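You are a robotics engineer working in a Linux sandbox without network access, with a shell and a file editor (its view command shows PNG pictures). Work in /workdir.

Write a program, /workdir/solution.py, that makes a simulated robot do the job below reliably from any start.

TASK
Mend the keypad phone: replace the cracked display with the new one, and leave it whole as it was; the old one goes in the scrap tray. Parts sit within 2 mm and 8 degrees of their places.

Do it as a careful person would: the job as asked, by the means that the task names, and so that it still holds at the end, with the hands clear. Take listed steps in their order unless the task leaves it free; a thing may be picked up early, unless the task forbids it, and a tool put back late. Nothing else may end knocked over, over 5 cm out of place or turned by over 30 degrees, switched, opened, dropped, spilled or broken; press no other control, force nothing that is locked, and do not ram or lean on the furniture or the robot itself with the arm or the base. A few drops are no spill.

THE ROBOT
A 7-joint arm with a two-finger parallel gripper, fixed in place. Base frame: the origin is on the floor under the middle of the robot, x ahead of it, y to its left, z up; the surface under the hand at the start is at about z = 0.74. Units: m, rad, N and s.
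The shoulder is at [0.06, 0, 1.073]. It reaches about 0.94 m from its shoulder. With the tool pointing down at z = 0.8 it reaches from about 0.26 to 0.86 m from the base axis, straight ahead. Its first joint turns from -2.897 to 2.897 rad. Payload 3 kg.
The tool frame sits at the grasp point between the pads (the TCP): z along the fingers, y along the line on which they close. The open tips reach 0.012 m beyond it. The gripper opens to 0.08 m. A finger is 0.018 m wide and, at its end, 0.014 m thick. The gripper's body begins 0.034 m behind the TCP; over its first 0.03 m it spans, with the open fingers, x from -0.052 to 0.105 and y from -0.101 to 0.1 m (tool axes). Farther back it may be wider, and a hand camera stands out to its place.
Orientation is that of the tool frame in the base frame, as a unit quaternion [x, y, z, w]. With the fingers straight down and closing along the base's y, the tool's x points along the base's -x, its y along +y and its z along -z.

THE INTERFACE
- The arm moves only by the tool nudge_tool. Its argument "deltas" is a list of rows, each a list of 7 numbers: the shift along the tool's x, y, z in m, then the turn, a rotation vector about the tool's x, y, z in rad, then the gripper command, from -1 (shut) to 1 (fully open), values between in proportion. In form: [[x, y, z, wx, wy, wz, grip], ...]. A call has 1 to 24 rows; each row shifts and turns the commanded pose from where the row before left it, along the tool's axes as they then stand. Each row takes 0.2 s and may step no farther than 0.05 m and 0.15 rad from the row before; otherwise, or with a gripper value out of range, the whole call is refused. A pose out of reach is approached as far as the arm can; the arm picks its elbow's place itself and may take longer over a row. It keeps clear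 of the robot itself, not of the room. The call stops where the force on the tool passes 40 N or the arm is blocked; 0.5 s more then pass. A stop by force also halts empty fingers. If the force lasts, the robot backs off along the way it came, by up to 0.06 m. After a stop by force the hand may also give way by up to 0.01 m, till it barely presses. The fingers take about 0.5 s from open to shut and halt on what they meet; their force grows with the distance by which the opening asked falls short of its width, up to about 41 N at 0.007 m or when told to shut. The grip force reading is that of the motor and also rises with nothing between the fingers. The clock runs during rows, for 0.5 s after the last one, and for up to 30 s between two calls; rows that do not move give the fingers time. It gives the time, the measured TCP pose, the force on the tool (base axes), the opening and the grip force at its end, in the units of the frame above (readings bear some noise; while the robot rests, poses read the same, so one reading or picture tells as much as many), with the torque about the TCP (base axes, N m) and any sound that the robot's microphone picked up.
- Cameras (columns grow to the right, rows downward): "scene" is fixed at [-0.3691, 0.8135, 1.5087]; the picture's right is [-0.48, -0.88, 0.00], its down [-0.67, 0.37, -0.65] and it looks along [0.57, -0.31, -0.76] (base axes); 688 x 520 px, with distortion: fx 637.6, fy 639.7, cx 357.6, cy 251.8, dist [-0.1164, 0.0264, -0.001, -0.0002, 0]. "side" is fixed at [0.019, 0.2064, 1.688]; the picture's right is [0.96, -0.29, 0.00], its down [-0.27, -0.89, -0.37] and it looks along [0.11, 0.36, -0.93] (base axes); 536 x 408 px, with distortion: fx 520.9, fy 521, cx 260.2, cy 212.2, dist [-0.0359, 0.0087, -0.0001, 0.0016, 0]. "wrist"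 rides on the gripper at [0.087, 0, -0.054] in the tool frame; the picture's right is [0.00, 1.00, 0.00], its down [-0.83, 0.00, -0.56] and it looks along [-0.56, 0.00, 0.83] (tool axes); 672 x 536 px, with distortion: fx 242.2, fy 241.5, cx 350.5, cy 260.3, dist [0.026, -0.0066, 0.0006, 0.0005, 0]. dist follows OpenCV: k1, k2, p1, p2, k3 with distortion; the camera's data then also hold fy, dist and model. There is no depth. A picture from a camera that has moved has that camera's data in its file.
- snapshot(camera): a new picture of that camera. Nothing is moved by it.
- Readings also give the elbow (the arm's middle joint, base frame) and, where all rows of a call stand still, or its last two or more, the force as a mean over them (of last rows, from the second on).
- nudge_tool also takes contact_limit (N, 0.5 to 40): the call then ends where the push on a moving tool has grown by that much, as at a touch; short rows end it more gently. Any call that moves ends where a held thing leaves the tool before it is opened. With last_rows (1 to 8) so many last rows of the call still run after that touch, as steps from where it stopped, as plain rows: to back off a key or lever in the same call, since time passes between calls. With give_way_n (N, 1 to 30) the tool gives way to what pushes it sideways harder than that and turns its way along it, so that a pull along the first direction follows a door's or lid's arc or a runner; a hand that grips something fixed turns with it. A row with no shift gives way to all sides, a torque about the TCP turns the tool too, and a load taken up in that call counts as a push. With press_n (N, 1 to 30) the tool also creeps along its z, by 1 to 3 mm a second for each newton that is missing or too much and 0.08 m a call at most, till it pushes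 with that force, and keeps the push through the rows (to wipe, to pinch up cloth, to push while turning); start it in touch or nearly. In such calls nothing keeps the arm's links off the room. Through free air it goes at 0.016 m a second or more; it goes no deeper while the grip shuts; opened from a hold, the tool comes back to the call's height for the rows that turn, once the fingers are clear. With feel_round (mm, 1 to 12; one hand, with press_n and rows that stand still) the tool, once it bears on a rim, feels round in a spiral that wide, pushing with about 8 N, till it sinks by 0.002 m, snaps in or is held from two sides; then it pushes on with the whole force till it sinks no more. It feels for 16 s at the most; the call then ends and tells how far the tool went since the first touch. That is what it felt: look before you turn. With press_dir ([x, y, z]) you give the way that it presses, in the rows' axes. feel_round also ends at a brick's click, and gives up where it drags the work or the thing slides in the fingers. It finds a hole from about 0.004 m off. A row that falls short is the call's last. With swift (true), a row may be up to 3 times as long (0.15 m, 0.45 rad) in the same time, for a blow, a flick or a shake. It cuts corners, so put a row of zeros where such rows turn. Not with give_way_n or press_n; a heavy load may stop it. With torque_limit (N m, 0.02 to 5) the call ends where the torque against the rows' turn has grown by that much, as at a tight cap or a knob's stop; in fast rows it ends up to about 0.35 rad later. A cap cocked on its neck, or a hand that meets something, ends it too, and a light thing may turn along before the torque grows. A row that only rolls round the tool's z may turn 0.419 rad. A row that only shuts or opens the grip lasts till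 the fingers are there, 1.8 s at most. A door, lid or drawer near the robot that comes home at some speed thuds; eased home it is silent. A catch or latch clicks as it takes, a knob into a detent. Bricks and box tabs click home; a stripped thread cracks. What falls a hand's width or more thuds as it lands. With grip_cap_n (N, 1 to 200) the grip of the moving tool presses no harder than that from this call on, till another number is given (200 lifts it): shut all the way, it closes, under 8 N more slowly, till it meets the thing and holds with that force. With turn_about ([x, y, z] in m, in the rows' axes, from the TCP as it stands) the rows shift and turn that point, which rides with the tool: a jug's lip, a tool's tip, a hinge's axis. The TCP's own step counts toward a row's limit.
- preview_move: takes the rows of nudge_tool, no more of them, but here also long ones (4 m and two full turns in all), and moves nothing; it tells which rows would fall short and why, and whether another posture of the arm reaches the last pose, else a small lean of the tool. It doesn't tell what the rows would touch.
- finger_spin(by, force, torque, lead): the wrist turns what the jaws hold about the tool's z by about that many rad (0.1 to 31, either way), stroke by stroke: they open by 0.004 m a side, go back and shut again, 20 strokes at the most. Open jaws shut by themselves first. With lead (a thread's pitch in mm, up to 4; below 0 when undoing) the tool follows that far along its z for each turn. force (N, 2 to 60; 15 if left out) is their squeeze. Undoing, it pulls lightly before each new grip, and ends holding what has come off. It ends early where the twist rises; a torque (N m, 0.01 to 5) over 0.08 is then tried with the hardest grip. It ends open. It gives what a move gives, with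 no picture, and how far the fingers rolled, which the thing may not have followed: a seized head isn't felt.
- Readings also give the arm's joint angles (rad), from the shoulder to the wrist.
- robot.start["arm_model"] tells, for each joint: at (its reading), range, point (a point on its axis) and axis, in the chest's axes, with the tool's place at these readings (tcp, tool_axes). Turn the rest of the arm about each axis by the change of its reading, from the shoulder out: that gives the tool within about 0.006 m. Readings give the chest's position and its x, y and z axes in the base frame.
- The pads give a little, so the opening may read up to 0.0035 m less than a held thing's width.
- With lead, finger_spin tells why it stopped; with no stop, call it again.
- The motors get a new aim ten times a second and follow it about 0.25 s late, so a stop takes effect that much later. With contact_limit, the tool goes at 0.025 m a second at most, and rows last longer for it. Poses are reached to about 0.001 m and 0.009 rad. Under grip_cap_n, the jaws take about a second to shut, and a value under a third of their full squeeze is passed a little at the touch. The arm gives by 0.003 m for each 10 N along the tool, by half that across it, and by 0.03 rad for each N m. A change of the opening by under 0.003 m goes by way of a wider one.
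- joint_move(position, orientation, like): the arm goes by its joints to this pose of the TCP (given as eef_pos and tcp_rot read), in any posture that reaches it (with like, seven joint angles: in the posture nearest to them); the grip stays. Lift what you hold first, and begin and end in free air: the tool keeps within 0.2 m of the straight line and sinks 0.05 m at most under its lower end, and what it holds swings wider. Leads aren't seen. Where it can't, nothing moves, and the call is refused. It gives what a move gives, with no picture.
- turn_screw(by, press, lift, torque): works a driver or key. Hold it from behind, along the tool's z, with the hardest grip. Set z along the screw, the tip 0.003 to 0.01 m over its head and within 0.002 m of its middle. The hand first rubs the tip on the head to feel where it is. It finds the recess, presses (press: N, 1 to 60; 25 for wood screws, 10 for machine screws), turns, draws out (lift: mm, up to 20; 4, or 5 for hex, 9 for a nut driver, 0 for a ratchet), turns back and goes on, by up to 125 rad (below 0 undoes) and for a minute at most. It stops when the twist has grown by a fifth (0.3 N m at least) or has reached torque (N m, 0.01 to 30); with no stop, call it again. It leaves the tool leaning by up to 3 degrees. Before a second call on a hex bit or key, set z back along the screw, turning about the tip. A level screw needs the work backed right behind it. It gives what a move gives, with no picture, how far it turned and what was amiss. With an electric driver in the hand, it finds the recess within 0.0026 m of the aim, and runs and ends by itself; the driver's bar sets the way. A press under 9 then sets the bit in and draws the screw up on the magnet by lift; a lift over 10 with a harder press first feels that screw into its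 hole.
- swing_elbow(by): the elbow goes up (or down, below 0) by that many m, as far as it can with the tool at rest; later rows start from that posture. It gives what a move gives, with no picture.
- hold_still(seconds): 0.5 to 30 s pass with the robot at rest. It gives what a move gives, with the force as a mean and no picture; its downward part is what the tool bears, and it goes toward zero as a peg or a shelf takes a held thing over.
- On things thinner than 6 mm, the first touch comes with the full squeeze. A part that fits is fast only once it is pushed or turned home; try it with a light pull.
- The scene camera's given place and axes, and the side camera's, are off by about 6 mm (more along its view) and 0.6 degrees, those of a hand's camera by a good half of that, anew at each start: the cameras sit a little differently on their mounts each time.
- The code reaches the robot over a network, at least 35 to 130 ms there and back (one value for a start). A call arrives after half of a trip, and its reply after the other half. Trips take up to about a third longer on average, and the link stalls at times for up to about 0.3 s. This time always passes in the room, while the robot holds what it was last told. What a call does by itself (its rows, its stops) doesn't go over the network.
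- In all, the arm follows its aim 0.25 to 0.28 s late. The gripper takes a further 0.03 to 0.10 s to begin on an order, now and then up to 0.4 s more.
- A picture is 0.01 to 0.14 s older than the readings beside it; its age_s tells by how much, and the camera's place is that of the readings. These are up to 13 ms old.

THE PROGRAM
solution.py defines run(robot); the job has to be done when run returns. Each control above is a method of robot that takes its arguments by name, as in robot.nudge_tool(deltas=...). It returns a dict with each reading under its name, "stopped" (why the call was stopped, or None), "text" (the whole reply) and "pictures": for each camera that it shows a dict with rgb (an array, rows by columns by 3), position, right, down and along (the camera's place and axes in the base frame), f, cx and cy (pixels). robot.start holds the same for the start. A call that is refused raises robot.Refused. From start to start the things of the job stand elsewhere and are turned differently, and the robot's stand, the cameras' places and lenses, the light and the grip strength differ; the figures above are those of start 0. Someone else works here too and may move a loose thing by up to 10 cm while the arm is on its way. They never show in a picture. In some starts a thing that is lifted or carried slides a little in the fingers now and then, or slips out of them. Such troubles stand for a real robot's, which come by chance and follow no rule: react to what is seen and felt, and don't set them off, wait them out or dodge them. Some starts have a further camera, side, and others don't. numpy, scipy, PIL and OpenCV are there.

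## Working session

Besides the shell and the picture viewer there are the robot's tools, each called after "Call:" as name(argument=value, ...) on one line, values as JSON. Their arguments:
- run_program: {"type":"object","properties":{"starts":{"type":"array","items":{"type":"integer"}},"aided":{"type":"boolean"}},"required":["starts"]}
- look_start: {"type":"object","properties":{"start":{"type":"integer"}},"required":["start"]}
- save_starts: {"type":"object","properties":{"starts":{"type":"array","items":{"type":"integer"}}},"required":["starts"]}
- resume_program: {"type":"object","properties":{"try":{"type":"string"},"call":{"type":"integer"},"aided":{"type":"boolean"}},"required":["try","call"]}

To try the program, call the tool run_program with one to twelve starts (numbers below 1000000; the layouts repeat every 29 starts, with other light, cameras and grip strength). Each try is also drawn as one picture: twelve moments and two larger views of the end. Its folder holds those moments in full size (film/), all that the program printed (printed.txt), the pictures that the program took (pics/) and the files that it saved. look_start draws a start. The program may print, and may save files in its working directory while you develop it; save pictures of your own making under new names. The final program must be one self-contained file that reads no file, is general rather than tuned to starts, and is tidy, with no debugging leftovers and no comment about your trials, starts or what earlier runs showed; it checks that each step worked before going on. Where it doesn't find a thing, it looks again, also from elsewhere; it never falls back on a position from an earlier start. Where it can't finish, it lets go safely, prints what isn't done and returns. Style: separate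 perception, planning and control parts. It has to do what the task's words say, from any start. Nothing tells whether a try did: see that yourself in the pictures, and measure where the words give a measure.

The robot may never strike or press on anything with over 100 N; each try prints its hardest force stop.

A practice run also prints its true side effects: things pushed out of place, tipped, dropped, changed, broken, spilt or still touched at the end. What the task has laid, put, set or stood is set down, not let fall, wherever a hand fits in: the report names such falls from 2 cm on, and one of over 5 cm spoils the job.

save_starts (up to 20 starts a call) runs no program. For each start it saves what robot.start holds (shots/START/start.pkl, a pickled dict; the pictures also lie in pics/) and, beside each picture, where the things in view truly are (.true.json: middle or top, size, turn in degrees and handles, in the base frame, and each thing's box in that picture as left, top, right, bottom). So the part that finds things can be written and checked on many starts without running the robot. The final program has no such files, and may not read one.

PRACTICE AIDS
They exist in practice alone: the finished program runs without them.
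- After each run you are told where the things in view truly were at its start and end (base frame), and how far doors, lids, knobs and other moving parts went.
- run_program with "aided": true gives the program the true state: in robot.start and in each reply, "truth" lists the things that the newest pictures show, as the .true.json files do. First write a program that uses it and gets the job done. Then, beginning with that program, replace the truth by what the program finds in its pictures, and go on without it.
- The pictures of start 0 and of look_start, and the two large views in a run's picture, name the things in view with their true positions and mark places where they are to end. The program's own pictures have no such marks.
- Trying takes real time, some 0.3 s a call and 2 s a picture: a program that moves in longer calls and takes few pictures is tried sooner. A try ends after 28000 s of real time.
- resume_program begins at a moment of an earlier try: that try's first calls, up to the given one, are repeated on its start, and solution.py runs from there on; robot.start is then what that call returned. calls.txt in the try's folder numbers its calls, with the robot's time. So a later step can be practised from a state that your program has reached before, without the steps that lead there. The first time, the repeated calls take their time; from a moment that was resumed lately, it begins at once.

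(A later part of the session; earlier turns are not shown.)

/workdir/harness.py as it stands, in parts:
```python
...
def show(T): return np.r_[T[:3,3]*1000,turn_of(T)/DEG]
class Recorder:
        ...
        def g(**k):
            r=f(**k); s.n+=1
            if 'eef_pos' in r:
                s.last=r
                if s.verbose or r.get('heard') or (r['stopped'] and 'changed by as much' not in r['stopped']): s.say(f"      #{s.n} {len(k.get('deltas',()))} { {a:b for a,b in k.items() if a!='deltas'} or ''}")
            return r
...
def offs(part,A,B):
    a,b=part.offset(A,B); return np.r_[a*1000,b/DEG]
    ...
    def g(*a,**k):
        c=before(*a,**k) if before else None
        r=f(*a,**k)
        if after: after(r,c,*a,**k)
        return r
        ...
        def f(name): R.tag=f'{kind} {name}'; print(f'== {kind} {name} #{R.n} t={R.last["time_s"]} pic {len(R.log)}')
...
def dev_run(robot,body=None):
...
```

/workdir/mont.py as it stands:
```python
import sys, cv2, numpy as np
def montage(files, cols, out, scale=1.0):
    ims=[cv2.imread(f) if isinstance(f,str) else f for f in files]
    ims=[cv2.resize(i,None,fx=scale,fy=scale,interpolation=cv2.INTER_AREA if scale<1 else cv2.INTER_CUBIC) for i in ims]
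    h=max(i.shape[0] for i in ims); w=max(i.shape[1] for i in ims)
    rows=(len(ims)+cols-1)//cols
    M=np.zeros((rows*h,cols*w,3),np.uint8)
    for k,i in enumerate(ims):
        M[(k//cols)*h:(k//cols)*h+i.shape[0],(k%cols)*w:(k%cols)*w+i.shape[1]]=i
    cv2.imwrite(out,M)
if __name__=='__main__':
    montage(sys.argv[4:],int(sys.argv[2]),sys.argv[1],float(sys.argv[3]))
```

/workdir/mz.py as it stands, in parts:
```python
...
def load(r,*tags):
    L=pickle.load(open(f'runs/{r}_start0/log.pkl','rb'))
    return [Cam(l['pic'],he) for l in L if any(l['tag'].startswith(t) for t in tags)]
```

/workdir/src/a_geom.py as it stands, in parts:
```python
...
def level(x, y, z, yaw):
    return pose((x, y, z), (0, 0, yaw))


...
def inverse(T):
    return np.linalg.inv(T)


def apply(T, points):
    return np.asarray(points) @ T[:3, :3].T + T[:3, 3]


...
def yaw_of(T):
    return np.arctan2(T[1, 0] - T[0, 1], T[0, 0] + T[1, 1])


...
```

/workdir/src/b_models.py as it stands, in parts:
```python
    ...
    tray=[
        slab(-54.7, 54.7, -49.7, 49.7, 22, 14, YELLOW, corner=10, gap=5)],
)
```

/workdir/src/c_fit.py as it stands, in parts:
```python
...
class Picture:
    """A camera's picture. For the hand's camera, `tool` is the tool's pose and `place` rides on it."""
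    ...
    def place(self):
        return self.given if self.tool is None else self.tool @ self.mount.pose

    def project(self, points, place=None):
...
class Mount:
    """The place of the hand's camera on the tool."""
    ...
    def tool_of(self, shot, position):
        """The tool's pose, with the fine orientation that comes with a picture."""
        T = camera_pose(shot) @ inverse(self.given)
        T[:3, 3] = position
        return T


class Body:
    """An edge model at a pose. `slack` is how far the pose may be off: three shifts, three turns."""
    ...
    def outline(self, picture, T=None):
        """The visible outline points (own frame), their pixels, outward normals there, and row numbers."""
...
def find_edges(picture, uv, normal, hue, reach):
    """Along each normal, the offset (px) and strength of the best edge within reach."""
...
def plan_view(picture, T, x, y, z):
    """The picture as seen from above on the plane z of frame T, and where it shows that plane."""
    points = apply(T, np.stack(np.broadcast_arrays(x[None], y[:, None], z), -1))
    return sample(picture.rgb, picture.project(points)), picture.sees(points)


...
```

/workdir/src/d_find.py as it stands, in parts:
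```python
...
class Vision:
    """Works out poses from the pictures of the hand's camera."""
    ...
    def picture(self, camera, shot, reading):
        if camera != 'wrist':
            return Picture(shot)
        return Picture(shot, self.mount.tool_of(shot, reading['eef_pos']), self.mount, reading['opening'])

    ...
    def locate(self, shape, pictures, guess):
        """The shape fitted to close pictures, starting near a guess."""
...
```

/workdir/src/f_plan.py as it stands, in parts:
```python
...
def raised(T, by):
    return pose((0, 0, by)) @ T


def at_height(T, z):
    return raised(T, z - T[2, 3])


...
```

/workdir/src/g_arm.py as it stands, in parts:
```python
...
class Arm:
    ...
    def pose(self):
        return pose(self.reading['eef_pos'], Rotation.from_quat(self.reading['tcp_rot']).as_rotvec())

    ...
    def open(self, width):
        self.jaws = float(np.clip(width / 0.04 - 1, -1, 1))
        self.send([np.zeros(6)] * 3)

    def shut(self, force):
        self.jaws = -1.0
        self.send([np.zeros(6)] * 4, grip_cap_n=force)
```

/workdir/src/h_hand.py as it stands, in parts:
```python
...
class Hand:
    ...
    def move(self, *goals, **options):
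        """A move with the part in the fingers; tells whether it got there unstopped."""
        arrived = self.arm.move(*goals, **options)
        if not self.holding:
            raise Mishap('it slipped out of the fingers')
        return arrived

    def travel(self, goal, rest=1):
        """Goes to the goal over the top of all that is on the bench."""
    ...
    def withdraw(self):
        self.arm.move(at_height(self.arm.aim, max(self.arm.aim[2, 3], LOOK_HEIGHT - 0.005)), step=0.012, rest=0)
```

```bash
cd /workdir; cat > dv.py <<'E'
from harness import *
from mont import montage
import re
def logs(run):
    d=glob.glob(f'/workdir/runs/{run}*')[0]; s=int(d.split('start')[1])
    L=pickle.load(open(d+'/log.pkl','rb')); st=pickle.load(open(d+'/state.pkl','rb'))
    S=pickle.load(open(f'/workdir/shots/{s%29}/start.pkl','rb'))
    V=Vision(S); V.mount.given=st['given']; V.mount.pose=st['mount'].copy(); V.shapes['keypad']=st['shapes']['keypad']
    P=[]
    for l in L:
        l['pic']['rgb']=cv2.imdecode(l['pic']['rgb'],-1); p=V.picture(l['cam'],l['pic'],l['state']); p.tag=l['tag']; p.n=l['n']; p.truth=l['truth']; P.append(p)
    return V,P,st
def draw(pic,bodies,scale=4,pad=15,size=None):
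    U=[b.outline(pic) for b in bodies]; uv=np.vstack([u[1] for u in U])
    if not len(uv): return np.zeros((10,10,3),np.uint8)
    lo=np.maximum(uv.min(0)-pad,0).astype(int); hi=(uv.max(0)+pad).astype(int)
    im=pic.rgb[lo[1]:hi[1],lo[0]:hi[0],::-1].astype(np.uint8)
    if size: scale=size/max(im.shape[:2])
    im=cv2.resize(im,None,fx=scale,fy=scale,interpolation=cv2.INTER_CUBIC)
    for b,(pts,uv,n,rows) in zip(bodies,U):
        if not len(rows): continue
        o,s=find_edges(pic,uv,n,b.edges[rows,6:],2)
        for p,oo,ss in zip(uv,o,s):
            q=((p-lo+0.5)*scale-0.5)*16
            cv2.circle(im,(int(q[0]),int(q[1])),20,(0,255,0) if abs(oo)<0.8 and ss>2.9 else (255,0,255),-1,cv2.LINE_AA,4)
    return im
def bgr(p): return p.rgb[...,::-1].astype(np.uint8)
def tune(name,sets,reach=2.5):
    for si,E in enumerate(EDGES[name]):
        b=Body(E,np.eye(4),np.zeros(6)); rec=[]
        for T,pics in sets:
            b.pose=T
            for p in pics:
                pts,uv,n,rows=b.outline(p)
                if not len(rows): continue
                o,s=find_edges(p,uv,n,E[rows,6:],reach)
                out=np.c_[E[rows,4:6],np.zeros(len(rows))]
                jd=np.sum((p.project(apply(T,pts+out*MM))-uv)*n,1); jz=np.sum((p.project(apply(T,pts+[0,0,MM]))-uv)*n,1)
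                front=(pts[:,2]!=E[rows,2])
                rec.append(np.c_[E[rows,4:6],o,s,jd,jz,front])
        rec=np.vstack(rec)
        sides=dict(N=(0,1),S=(0,-1),E=(1,0),W=(-1,0)) if np.all(np.abs(E[:,4]*E[:,5])<1e-9) else dict(O=None)
        for k,nv in sides.items():
            r=rec if nv is None else rec[(rec[:,0]==nv[0])&(rec[:,1]==nv[1])]
            if not len(r): continue
            A=np.c_[r[:,4],r[:,5]*(1-r[:,6]),r[:,5]*r[:,6]]; x=np.zeros(3); w0=np.clip((r[:,3]-2)/6,0,1)
            for sc in (2,1,.6,.4,.4,.4):
                w=w0/(1+((r[:,2]-A@x)/sc)**2)**2; x=np.linalg.solve(A.T@(A*w[:,None])+np.eye(3)*1,A.T@(w*r[:,2]))
            e=np.abs(r[:,2]-A@x); f=r[:,6]>0; g=(e<.5)&(w0>.15)
            print(name,si,k,'d,top,foot',x,'n back/front',(~f).sum(),f.sum(),'inl %.2f %.2f'%(g[~f].sum()/max(1,(~f).sum()),g[f].sum()/max(1,f.sum())),'str %.0f %.0f'%(np.median(r[~f,3]) if (~f).any() else 0,np.median(r[f,3]) if f.any() else 0))
E
cat > t9.py <<'E'
from dv import *
ims=[]
for run in ('017_start23','017_start1','017_start5'):
    V,P,st=logs(run); first=lambda tag:[p for p in P if p.tag==tag]
    cal=P[:8]; over=P[8:11]; close=first('set_aside cover')[:2]
    for label,pics,fixz in (('cal',cal,0),('cal+over',cal+over,0),('all',cal+over+close,0),('all fix',cal+over+close,1)):
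        V.mount.pose=st['mount'].copy(); T=st['phone'].copy(); R=st['rest'].copy()
        if fixz: T[2,3]=0.77
        ph=Body(V.shapes['phone'],T,(0.01,0.01,0 if fixz else 0.005,0.001,0.001,0.05)); rs=Body(V.shapes['rest'],R,(0.01,0.01,0.005,0.001,0.001,0.05))
        fit([ph,rs],pics,(4,3,2,2,2),mount_slack=[0.005]*3+[0.01]*3)
        print(run,label,show(ph.pose),show(rs.pose),'%.2f %.2f'%(ph.match,rs.match),show(inverse(V.mount.given)@V.mount.pose))
        T=level(*ph.pose[:3,3],yaw_of(ph.pose))
        for tag,n in (('set_aside cover','cover'),('set_aside keypad','keypad'),('set_aside frame','frame'),('scrap old display','old display')):
            b=V.locate(PARTS[n].shape,first(tag)[:2],T); print('      ',n,offs(PARTS[n],T,b.pose),'%.2f'%b.match)
    tr=Body(V.shapes['tray'],st['tray'],[.003]*3+[0,0,.05]); fit([tr],[p for p in P if p.tag=='' or p.tag.startswith('scrap')])
    ims+=[draw(p,[tr],size=400) for p in over+first('scrap old display')[3:4]]
montage(ims,4,'v/a.png')
E
python t9.py
```

```text
017_start23 cal [569.96 549.65 769.55   0.01  -0.01   0.2 ] [414.79 534.24 739.72  -0.05  -0.01   0.25] 0.96 0.99 [-1.9   1.04 -5.64  0.42 -0.11 -0.23]
       cover [ 0.05  0.03  0.15  0.18 -0.09 -0.02] 0.93
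       keypad [ 0.05 -0.21  0.31 -0.03  0.03  0.08] 0.94
       frame [-0.09 -0.28  0.27 -0.37  0.1   0.13] 0.93
       old display [ 0.28 -0.49  0.45 -0.32  0.02  0.09] 0.94
017_start23 cal+over [569.98 549.6  769.53   0.02  -0.     0.02] [414.78 534.61 739.85  -0.03  -0.01   0.08] 0.96 0.98 [-1.71  0.91 -5.53  0.38 -0.16 -0.07]
       cover [-0.03  0.05  0.1   0.24 -0.05 -0.02] 0.92
       keypad [ 0.06 -0.16  0.26  0.02  0.07  0.08] 0.94
       frame [-0.22 -0.24  0.23 -0.35  0.15  0.13] 0.92
       old display [ 0.14 -0.45  0.41 -0.33  0.06  0.1 ] 0.94
017_start23 all [569.97 549.59 769.57   0.04  -0.     0.02] [414.76 534.62 739.95  -0.03  -0.02   0.08] 0.95 0.97 [-1.72  0.91 -5.55  0.38 -0.16 -0.07]
       cover [-0.01  0.07  0.08  0.24 -0.05 -0.01] 0.92
       keypad [ 0.08 -0.14  0.24  0.03  0.07  0.08] 0.94
       frame [-0.2  -0.22  0.21 -0.35  0.15  0.13] 0.92
       old display [ 0.16 -0.43  0.39 -0.32  0.06  0.1 ] 0.94
017_start23 all fix [569.93 549.52 770.     0.04  -0.01   0.03] [414.71 534.58 740.32  -0.03  -0.02   0.08] 0.94 0.96 [-1.68  1.16 -5.92  0.39 -0.16 -0.08]
       cover [ 0.    0.12  0.07  0.26 -0.05 -0.01] 0.91
       keypad [ 0.08 -0.08  0.23  0.04  0.08  0.08] 0.94
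       frame [-0.19 -0.16  0.21 -0.36  0.11  0.13] 0.93
       old display [ 0.17 -0.37  0.38 -0.32  0.06  0.1 ] 0.94
017_start1 cal [ 449.67 -419.98  769.53    0.02   -0.02  -89.7 ] [ 434.1  -264.7   739.9    -0.04    0.01  -89.71] 0.96 0.98 [ 0.25 -1.78 -4.93  0.13  0.33 -0.15]
       cover [ 0.09 -0.08  0.29  0.09  0.23  0.01] 0.87
       keypad [-0.26 -0.29  0.14  0.07  0.22  0.1 ] 0.97
       frame [ 0.14 -0.06 -0.08  0.17  0.21  0.16] 0.92
       old display [ 0.18 -0.57  0.42 -0.19  0.42 -0.03] 0.86
017_start1 cal+over [ 449.6  -420.    769.56    0.03   -0.03  -89.93] [ 434.7  -264.71  739.97   -0.02   -0.02  -89.92] 0.96 0.95 [ 0.67 -1.87 -4.85  0.09  0.2   0.04]
       cover [-0.04 -0.08  0.26  0.18  0.23  0.01] 0.90
       keypad [-0.26 -0.21  0.08  0.1   0.24  0.09] 0.97
       frame [-0.08  0.04 -0.15  0.2   0.28  0.19] 0.94
       old display [-0.04 -0.48  0.36 -0.16  0.35  0.  ] 0.92
017_start1 all [ 449.57 -419.99  769.62    0.05   -0.04  -89.93] [ 434.7  -264.71  740.1    -0.03   -0.    -89.93] 0.94 0.93 [ 0.67 -1.95 -4.83  0.06  0.21  0.04]
       cover [-0.02 -0.05  0.17  0.2   0.24  0.01] 0.90
       keypad [-0.25 -0.18 -0.01  0.12  0.24  0.09] 0.97
       frame [-0.05  0.05 -0.2   0.22  0.17  0.16] 0.93
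       old display [-0.02 -0.45  0.28 -0.14  0.36 -0.  ] 0.92
017_start1 all fix [ 449.52 -419.94  770.      0.05   -0.03  -89.93] [ 434.68 -264.65  740.41   -0.02   -0.01  -89.93] 0.94 0.94 [ 0.73 -1.71 -5.15  0.07  0.2   0.04]
       cover [-0.02 -0.04  0.18  0.22  0.23  0.01] 0.90
       keypad [-0.25 -0.13 -0.01  0.11  0.23  0.09] 0.97
       frame [-0.05  0.08 -0.18  0.19  0.14  0.15] 0.93
       old display [-0.02 -0.39  0.27 -0.14  0.33  0.01] 0.94
017_start5 cal [569.92 449.51 770.22   0.03  -0.01   0.06] [414.63 434.75 740.53  -0.03  -0.02   0.09] 0.96 0.99 [ 4.96  1.36 -2.51  0.27  0.21 -0.39]
       cover [0.18 0.13 0.34 0.26 0.1  0.03] 0.90
       keypad [ 0.02 -0.1   0.54 -0.18  0.04  0.02] 0.94
       frame [-0.05 -0.26  0.48 -0.32  0.09  0.08] 0.92
       old display [-0.19 -0.08  0.32 -0.17 -0.01  0.04] 0.94
017_start5 cal+over [569.92 449.5  770.25   0.03  -0.    -0.02] [414.69 434.91 740.49  -0.01  -0.04   0.01] 0.95 0.97 [ 5.2   1.41 -2.44  0.28  0.14 -0.34]
       cover [0.11 0.13 0.33 0.25 0.08 0.05] 0.89
       keypad [-0.01 -0.06  0.5  -0.2   0.    0.02] 0.94
       frame [-0.15 -0.22  0.46 -0.35  0.05  0.11] 0.93
       old display [-0.29 -0.06  0.3  -0.18 -0.05  0.04] 0.94
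017_start5 all [569.95 449.53 770.18   0.04  -0.    -0.03] [414.71 435.   740.44   0.    -0.04  -0.01] 0.94 0.97 [ 5.32  1.21 -2.32  0.24  0.11 -0.33]
       cover [0.03 0.08 0.24 0.3  0.05 0.04] 0.90
       keypad [-0.08 -0.07  0.38 -0.12 -0.02  0.  ] 0.94
       frame [-0.23 -0.25  0.36 -0.29 -0.01  0.12] 0.94
       old display [-0.38 -0.1   0.18 -0.11 -0.06  0.03] 0.94
017_start5 all fix [569.97 449.54 770.     0.04  -0.    -0.03] [414.74 435.01 740.27   0.    -0.04  -0.01] 0.94 0.97 [ 5.31  1.12 -2.17  0.24  0.11 -0.33]
       cover [0.02 0.07 0.24 0.3  0.05 0.04] 0.90
       keypad [-0.09 -0.09  0.38 -0.14 -0.02 -0.  ] 0.94
       frame [-0.24 -0.26  0.37 -0.31 -0.    0.11] 0.94
       old display [-0.39 -0.11  0.19 -0.11 -0.06  0.03] 0.94
```

View /workdir/v/a.png

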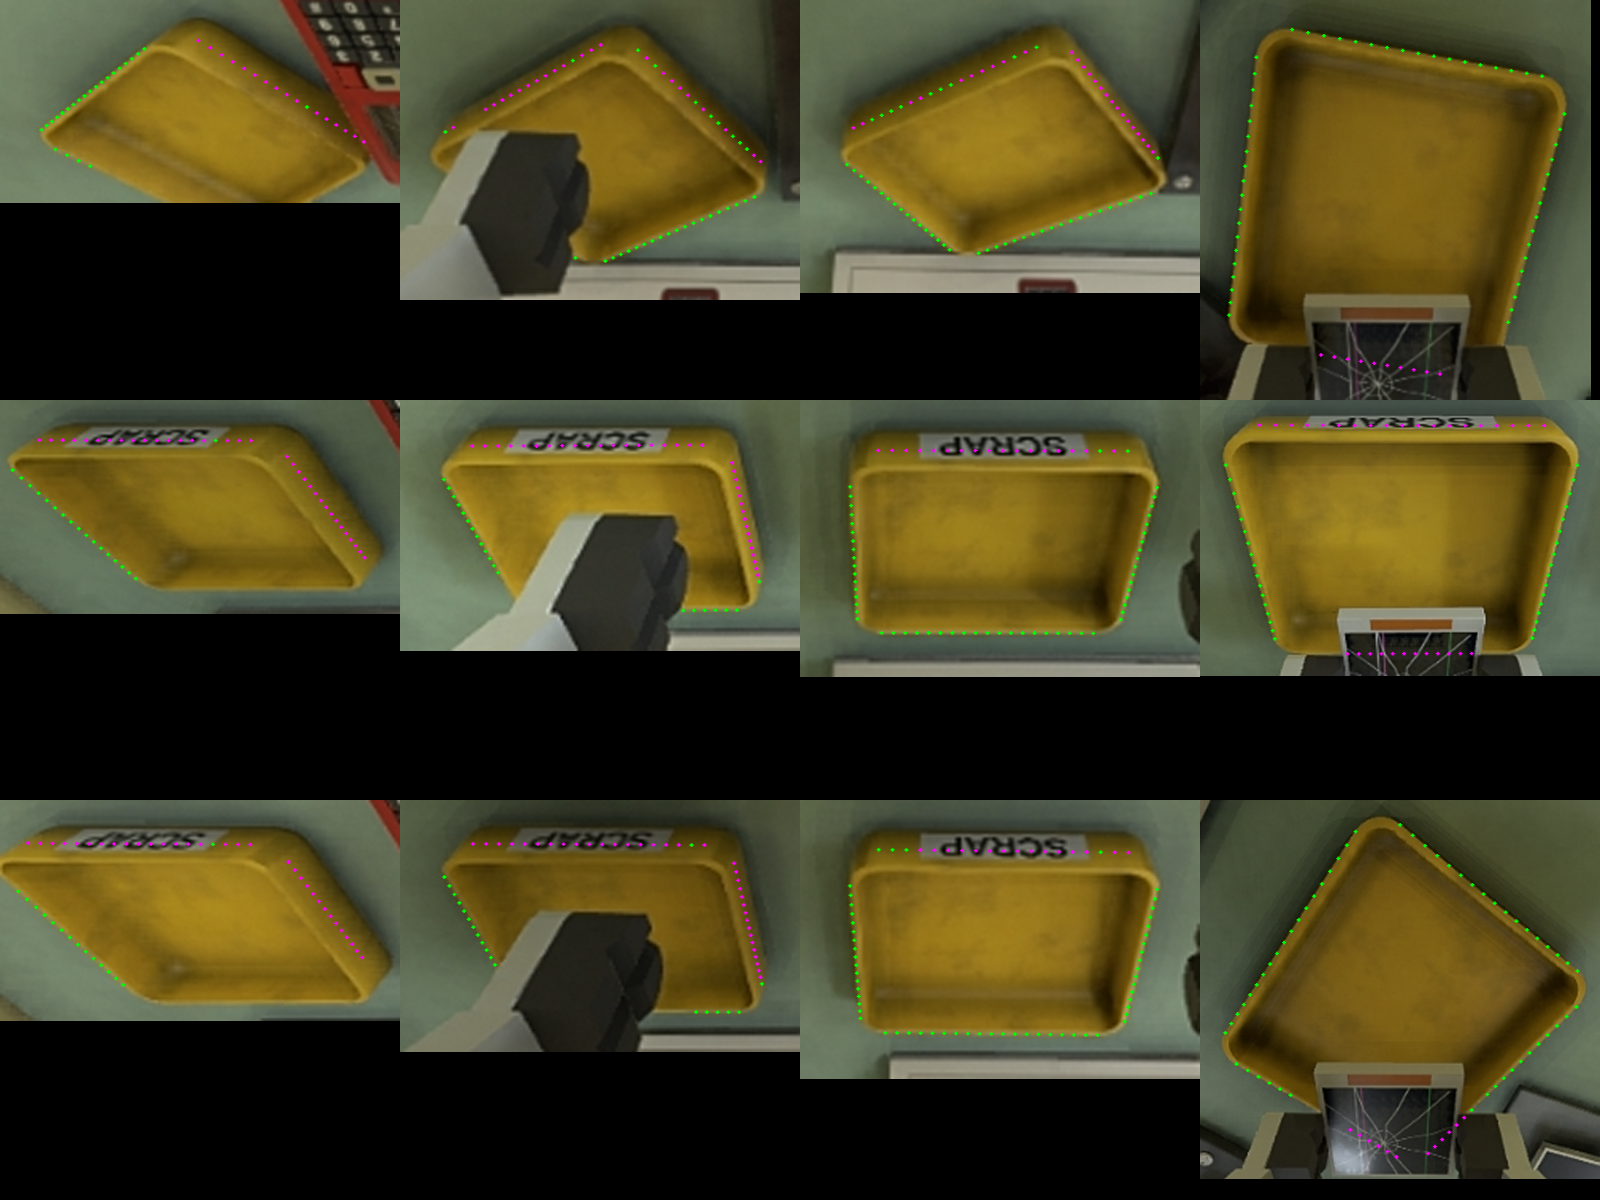

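```bash
cd /workdir; sed -i 's/slab(-54.7, 54.7, -49.7, 49.7, 22, 14, YELLOW/slab(-54.7, 54.7, -49.7, 49.7, 22, 3, YELLOW/' src/b_models.py
cat >> harness.py <<'E'
def resume_run(robot,run,body):
    d=glob.glob(f'/workdir/runs/{run}*')[0]; st=pickle.load(open(d+'/state.pkl','rb'))
    S=pickle.load(open(f'/workdir/shots/{int(d.split("start")[1])%29}/start.pkl','rb'))
    class Rb:
        def __init__(s): s.start=dict(robot.start,pictures=S['pictures']); s.Refused=robot.Refused
        def __getattr__(s,n): return getattr(robot,n)
    def go(job):
        V=job.vision; V.mount.given=st['given']; V.mount.pose=st['mount']; V.shapes['keypad']=st['shapes']['keypad']
        job.phone,job.rest,job.tray,job.homes=st['phone'],st['rest'],st['tray'],st['homes']; job.R=job.robot
        body(job,st)
    dev_run(Rb(),go)
E
cat > solution.py <<'E'
import sys; sys.path.insert(0,'/workdir')
from harness import *
def body(job,st):
    a,h=job.arm,job.hand; ph=at_height(job.phone,0.77); rest=at_height(job.rest,0.74)
    def probe(label,F,x,y,z,w,turn=0):
        g=F@level(x*MM,y*MM,z*MM+FINGERTIP,turn)@DOWN
        if w==0: a.shut(10)
        else: a.open(w*MM)
        h.travel(raised(g,0.005)); a.move(raised(g,-0.008),step=0.001,contact_limit=1.5,rest=0); a.move(a.aim,rest=6,press_n=2)
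        print('%-16s tips %.2f'%(label,((inverse(F)@a.pose)[2,3]-FINGERTIP)*1000),'xy',(inverse(F)@a.pose)[:2,3]*1000,'F',a.force,'M',a.reading['ft_torque'],'op',a.opening)
    probe('mat',rest,40,-100,5,0); probe('mat',rest,-45,-25,5,0); probe('frame ped',rest,-40,15,13,0); probe('rocker ped',rest,35,-60,13,0); probe('speaker ped',rest,-40,-60,13,0)
    probe('board',ph,0,21.5,1,0); probe('board',ph,0,-27.5,1,0)
    for w in (35,38,40,42,44,46,50,56): probe(f'y21.5 w{w}',ph,0,21.5,3,w)
    for w in (39,42,46,50): probe(f'y-27.5 w{w}',ph,0,-27.5,4,w)
    for w in (49,56): probe(f'y0 w{w}',ph,0,0,3,w)
    for y in (8,35): probe(f'y{y} w35',ph,0,y,3,35)
    for w in (16,22): probe(f'y55.5 w{w}',ph,0,55.5,4,w)
def run(robot): resume_run(robot,'017_start5',body)
E
```

```text
(no output)
```

Call:
resume_program(try="017_start5", call=124)

```text
start 5: the program ran to its end; ended at 268 s after 32 calls; force stops 1, the hardest at 45 N; side effects: none; picture: runs/018_start5/film.png
truly, at the start (base frame, m): new display middle [0.702, 0.387, 0.755], turned 19.0 degrees; keypad middle [0.57, 0.422, 0.774], turned 0.0 degrees; menu rocker middle [0.57, 0.438, 0.777], turned 0.0 degrees; display frame middle [0.57, 0.475, 0.773], turned 0.0 degrees; front cover middle [0.57, 0.45, 0.774], turned 0.0 degrees; cracked display middle [0.57, 0.471, 0.772], turned 0.0 degrees; scrap top [0.725, 0.505, 0.744], turned 0.0 degrees; work rest middle [0.415, 0.435, 0.75], turned 0.0 degrees; thumb nut middle [0.257, 0.379, 0.752], turned 180.0 degrees; thumb nut middle [0.257, 0.432, 0.752], turned 180.0 degrees; thumb nut middle [0.257, 0.484, 0.752], turned 180.0 degrees; nylon washer middle [0.212, 0.397, 0.755], turned 0.0 degrees; nylon washer middle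 [0.212, 0.331, 0.755], turned 0.0 degrees; nylon washer middle [0.212, 0.463, 0.755], turned 0.0 degrees; thumb nut middle [0.257, 0.537, 0.752], turned 180.0 degrees; fittings board middle [0.2, 0.43, 0.746], turned 0.0 degrees
truly, at the end (base frame, m): new display middle [0.702, 0.387, 0.755], turned 19.0 degrees; ear speaker middle [0.413, 0.367, 0.749], turned 0.0 degrees; keypad middle [0.376, 0.528, 0.757], turned 0.0 degrees; menu rocker middle [0.376, 0.543, 0.76], turned 0.0 degrees; display frame middle [0.413, 0.342, 0.748], turned 0.0 degrees; front cover middle [0.45, 0.489, 0.757], turned 0.0 degrees; cracked display middle [0.718, 0.501, 0.746], turned 127.0 degrees; scrap top [0.725, 0.505, 0.744], turned 0.0 degrees; work rest middle [0.415, 0.435, 0.75], turned 0.0 degrees; display rest middle [0.702, 0.387, 0.746], turned 16.0 degrees; scrap tray middle [0.725, 0.505, 0.751], turned 0.0 degrees; thumb nut middle [0.257, 0.379, 0.752], turned 180.0 degrees; thumb nut middle [0.257, 0.432, 0.752], turned 180.0 degrees; keypad phone leaflet middle [0.559, 0.696, 0.873], turned 1.0 degrees; thumb nut middle [0.257, 0.484, 0.752], turned 180.0 degrees; thumb nut middle [0.257, 0.537, 0.752], turned 180.0 degrees
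mat              tips 4.95 xy [  39.84 -101.04] F [-0.32 -0.49  2.  ] M [-0.02, 0.02, -0.01] op 0.0
mat              tips 4.85 xy [-45.16 -25.43] F [-0.25  0.55  1.86] M [0.02, 0.0, -0.01] op 0.0
frame ped        tips 12.75 xy [-39.61  15.06] F [-0.16 -0.36  1.74] M [0.01, -0.02, -0.01] op 0.0
rocker ped       tips 12.75 xy [ 35.49 -59.93] F [-0.31 -0.48  2.26] M [-0.01, 0.0, 0.02] op 0.0
speaker ped      tips 12.85 xy [-40.11 -59.64] F [-0.45 -0.7   1.92] M [0.01, 0.03, 0.01] op 0.0
board            tips 0.05 xy [-0.31 21.09] F [-0.28 -0.46  2.38] M [-0.04, -0.01, -0.01] op 0.0
board            tips 0.05 xy [  0.55 -27.21] F [-0.76 -0.94  2.47] M [-0.02, 0.02, -0.06] op 0.0
      #30 5  [569.5 423.7 790.8] F [-0.6, 0.3, 2.6] op 0.0222 0.1 stopped in row 2: the force on the tool passed its limit at 45 N (the readings are from after the stop); the commanded pose is now the measured one  t 265.5
NOT DONE Mishap('the arm was stopped on its way')
calls 32 pics 0 sim 268.1 real 56
```

```bash
cd /workdir; cut -c1-200 runs/018*/printed.txt | head -12; cat > t10.py <<'E'
from dv import *
from t2 import pics
T=level(0.12017,0.59936,0.77004,-0.001)
x=np.arange(-32,32,0.15)*MM; y=np.arange(66,-66,-0.15)*MM; ims=[]
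for p in pics('011',[4,5,6,8]):
    im=(np.clip(plan_view(p,T,x,y,0.0015)[0]/255,0,1)**0.7*255)[...,::-1].astype(np.uint8).copy()
    for k in range(-60,61,10): cv2.putText(im,str(k),(0,int((66-k)/0.15)),0,0.4,(0,255,255))
    for k in range(-30,31,10): cv2.line(im,(int((k+32)/0.15),0),(int((k+32)/0.15),10),(0,255,255))
    ims.append(im)
montage(ims,4,'v/a.png')
E
cat > t2.py <<'E'
from dv import *
def mount0():
    m=Mount(pickle.load(open('/workdir/shots/0/start.pkl','rb')))
    m.pose=m.given@pose((0,0,0),np.array([-0.5343,-3.4123,-5.5134])*1e-3)
    m.pose[:3,3]=m.given[:3,:3]@(np.array([-0.1,-41.6,-92.9])+[0.587,0.538,-5.958])*1e-3
    return m
m=mount0()
def pics(run,idx):
    L=pickle.load(open(glob.glob(f'/workdir/runs/{run}_*')[0]+'/log.pkl','rb'))
    return [Picture(L[i]['pic'],m.tool_of(L[i]['pic'],L[i]['state']['eef_pos']),m,L[i]['state']['opening']) for i in idx]
def crop(p,pt,r=0.016,size=420):
    c=p.project(np.array([pt]))[0]; d=np.linalg.norm(p.place[:3,3]-pt); R=r/d*242*1.1
    M=np.array([[2*R/size,0,c[0]-R],[0,2*R/size,c[1]-R]])
    im=cv2.warpAffine(p.rgb,M,(size,size),flags=cv2.INTER_CUBIC|cv2.WARP_INVERSE_MAP)
    return np.clip((np.clip(im,0,255)/255)**0.7*255,0,255).astype(np.uint8)[...,::-1]
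E
python t10.py
```

```text
mat              tips 4.95 xy [  39.84 -101.04] F [-0.32 -0.49  2.  ] M [-0.02, 0.02, -0.01] op 0.0
mat              tips 4.85 xy [-45.16 -25.43] F [-0.25  0.55  1.86] M [0.02, 0.0, -0.01] op 0.0
frame ped        tips 12.75 xy [-39.61  15.06] F [-0.16 -0.36  1.74] M [0.01, -0.02, -0.01] op 0.0
rocker ped       tips 12.75 xy [ 35.49 -59.93] F [-0.31 -0.48  2.26] M [-0.01, 0.0, 0.02] op 0.0
speaker ped      tips 12.85 xy [-40.11 -59.64] F [-0.45 -0.7   1.92] M [0.01, 0.03, 0.01] op 0.0
board            tips 0.05 xy [-0.31 21.09] F [-0.28 -0.46  2.38] M [-0.04, -0.01, -0.01] op 0.0
board            tips 0.05 xy [  0.55 -27.21] F [-0.76 -0.94  2.47] M [-0.02, 0.02, -0.06] op 0.0
      #30 5  [569.5 423.7 790.8] F [-0.6, 0.3, 2.6] op 0.0222 0.1 stopped in row 2: the force on the tool passed its limit at 45 N (the readings are from after the stop); the commanded pose is now the
NOT DONE Mishap('the arm was stopped on its way')
calls 32 pics 0 sim 268.1 real 56
```

View /workdir/v/a.png

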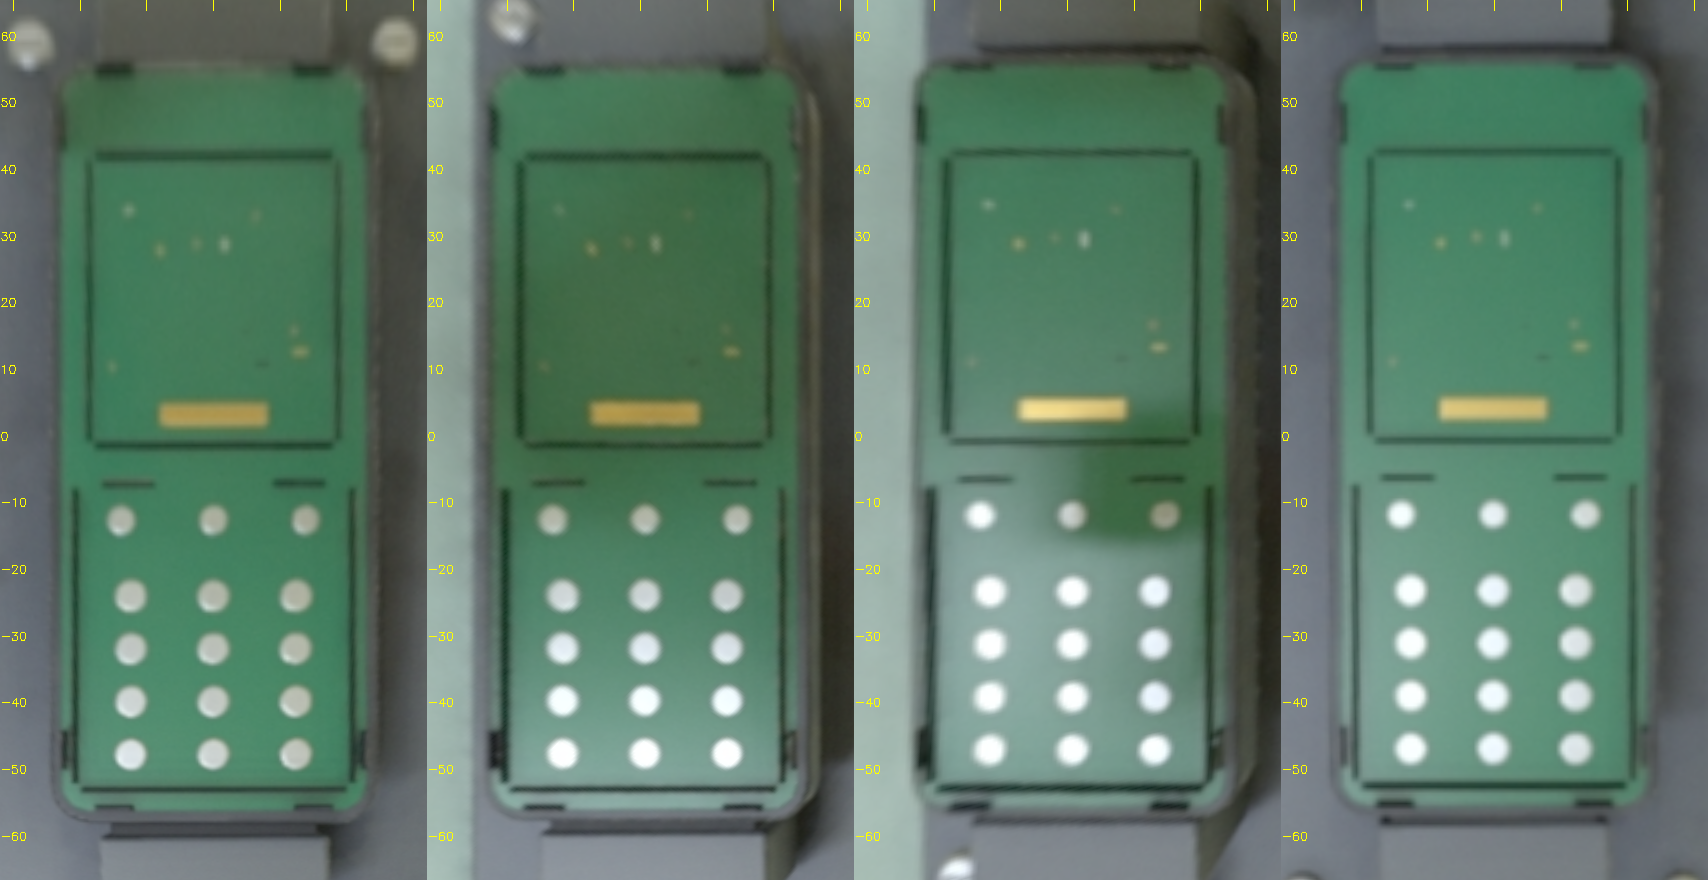

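```bash
cd /workdir; python - <<'E'
s=open('solution.py').read()
s=s.replace("        if w==0: a.shut(10)","        h.withdraw()\n        if w==0: a.shut(10)")
import re
s=s.replace("    probe('mat',rest,40,-100,5,0);","    #").replace("    probe('board',ph,0,21.5,1,0);","    #")
open('solution.py','w').write(s)
E
```

```text
(no output)
```

Call:
resume_program(try="017_start5", call=124)

```text
start 5: the program ran to its end; ended at 358 s after 92 calls; force stops 0; side effects: none; picture: runs/019_start5/film.png
truly, at the start (base frame, m): new display middle [0.702, 0.387, 0.755], turned 19.0 degrees; keypad middle [0.57, 0.422, 0.774], turned 0.0 degrees; menu rocker middle [0.57, 0.438, 0.777], turned 0.0 degrees; display frame middle [0.57, 0.475, 0.773], turned 0.0 degrees; front cover middle [0.57, 0.45, 0.774], turned 0.0 degrees; cracked display middle [0.57, 0.471, 0.772], turned 0.0 degrees; scrap top [0.725, 0.505, 0.744], turned 0.0 degrees; work rest middle [0.415, 0.435, 0.75], turned 0.0 degrees; thumb nut middle [0.257, 0.379, 0.752], turned 180.0 degrees; thumb nut middle [0.257, 0.432, 0.752], turned 180.0 degrees; thumb nut middle [0.257, 0.484, 0.752], turned 180.0 degrees; nylon washer middle [0.212, 0.397, 0.755], turned 0.0 degrees; nylon washer middle [0.212, 0.331, 0.755], turned 0.0 degrees; nylon washer middle [0.212, 0.463, 0.755], turned 0.0 degrees; thumb nut middle [0.257, 0.537, 0.752], turned 180.0 degrees; fittings board middle [0.2, 0.43, 0.746], turned 0.0 degrees
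truly, at the end (base frame, m): new display middle [0.702, 0.387, 0.755], turned 19.0 degrees; ear speaker middle [0.413, 0.367, 0.749], turned 0.0 degrees; keypad middle [0.376, 0.528, 0.757], turned 0.0 degrees; menu rocker middle [0.376, 0.543, 0.76], turned 0.0 degrees; display frame middle [0.413, 0.342, 0.748], turned 0.0 degrees; front cover middle [0.45, 0.489, 0.757], turned 0.0 degrees; cracked display middle [0.718, 0.501, 0.746], turned 127.0 degrees; scrap top [0.725, 0.505, 0.744], turned 0.0 degrees; work rest middle [0.415, 0.435, 0.75], turned 0.0 degrees; display rest middle [0.702, 0.387, 0.746], turned 16.0 degrees; scrap tray middle [0.725, 0.505, 0.751], turned 0.0 degrees; thumb nut middle [0.257, 0.379, 0.752], turned 180.0 degrees; thumb nut middle [0.257, 0.432, 0.752], turned 180.0 degrees; keypad phone leaflet middle [0.559, 0.696, 0.873], turned 1.0 degrees; thumb nut middle [0.257, 0.484, 0.752], turned 180.0 degrees; thumb nut middle [0.257, 0.537, 0.752], turned 180.0 degrees
y21.5 w35        tips 1.25 xy [ 0.59 22.59] F [ 0.08 -1.8   2.24] M [-0.05, 0.07, -0.02] op 0.0351
y21.5 w38        tips 1.15 xy [-0.71 21.99] F [-0.86 -0.61  2.12] M [-0.05, -0.03, -0.02] op 0.0379
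y21.5 w40        tips -0.15 xy [ 0.09 22.19] F [-0.06 -0.29  2.  ] M [0.0, 0.06, 0.0] op 0.04
y21.5 w42        tips 0.05 xy [-0.71 20.09] F [ 0.16 -0.16  2.16] M [-0.04, 0.06, 0.01] op 0.0419
y21.5 w44        tips -0.05 xy [ 0.19 21.49] F [0.11 0.03 2.02] M [-0.03, 0.0, -0.02] op 0.0435
y21.5 w46        tips -0.15 xy [-0.81 21.29] F [ 0.2  -0.44  2.14] M [-0.02, 0.04, -0.01] op 0.0455
y21.5 w50        tips -0.25 xy [-0.51 19.99] F [-0.89 -0.47  2.03] M [-0.03, -0.02, -0.02] op 0.0496
y21.5 w56        tips -11.15 xy [-0.71 20.19] F [ 0.17 -0.07  0.13] M [0.01, -0.03, 0.0] op 0.0558
y-27.5 w39       tips 1.65 xy [ -0.65 -27.11] F [-0.47  0.58  2.48] M [0.0, 0.01, 0.04] op 0.0386
y-27.5 w42       tips 1.85 xy [  0.55 -26.61] F [-0.19 -0.32  2.23] M [0.01, 0.06, 0.03] op 0.0418
y-27.5 w46       tips -0.15 xy [  0.65 -27.81] F [-0.62 -0.3   2.05] M [0.0, 0.0, 0.0] op 0.0454
y-27.5 w50       tips -0.05 xy [ -0.15 -27.11] F [-0.46 -0.43  2.2 ] M [-0.02, 0.0, -0.01] op 0.0495
y0 w49           tips -0.05 xy [0.57 0.79] F [-0.04  0.5   2.2 ] M [0.0, 0.04, -0.01] op 0.0497
y0 w56           tips -11.05 xy [-0.63 -1.01] F [ 0.22  0.19 -0.15] M [0.0, 0.01, 0.02] op 0.0557
y8 w35           tips 1.15 xy [0.18 7.49] F [-0.79 -0.42  2.35] M [-0.03, 0.03, -0.01] op 0.0349
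y35 w35          tips 1.35 xy [ 1.5  35.49] F [ 0.   -0.53  1.81] M [-0.01, 0.06, 0.0] op 0.0349
y55.5 w16        tips 1.75 xy [ 0.22 55.49] F [-0.17 -0.75  2.28] M [0.03, -0.03, 0.05] op 0.0157
y55.5 w22        tips 1.95 xy [ 0.52 55.69] F [-0.44 -0.51  2.07] M [-0.04, 0.06, 0.02] op 0.0219
MENDED
calls 92 pics 0 sim 358.1 real 81
```

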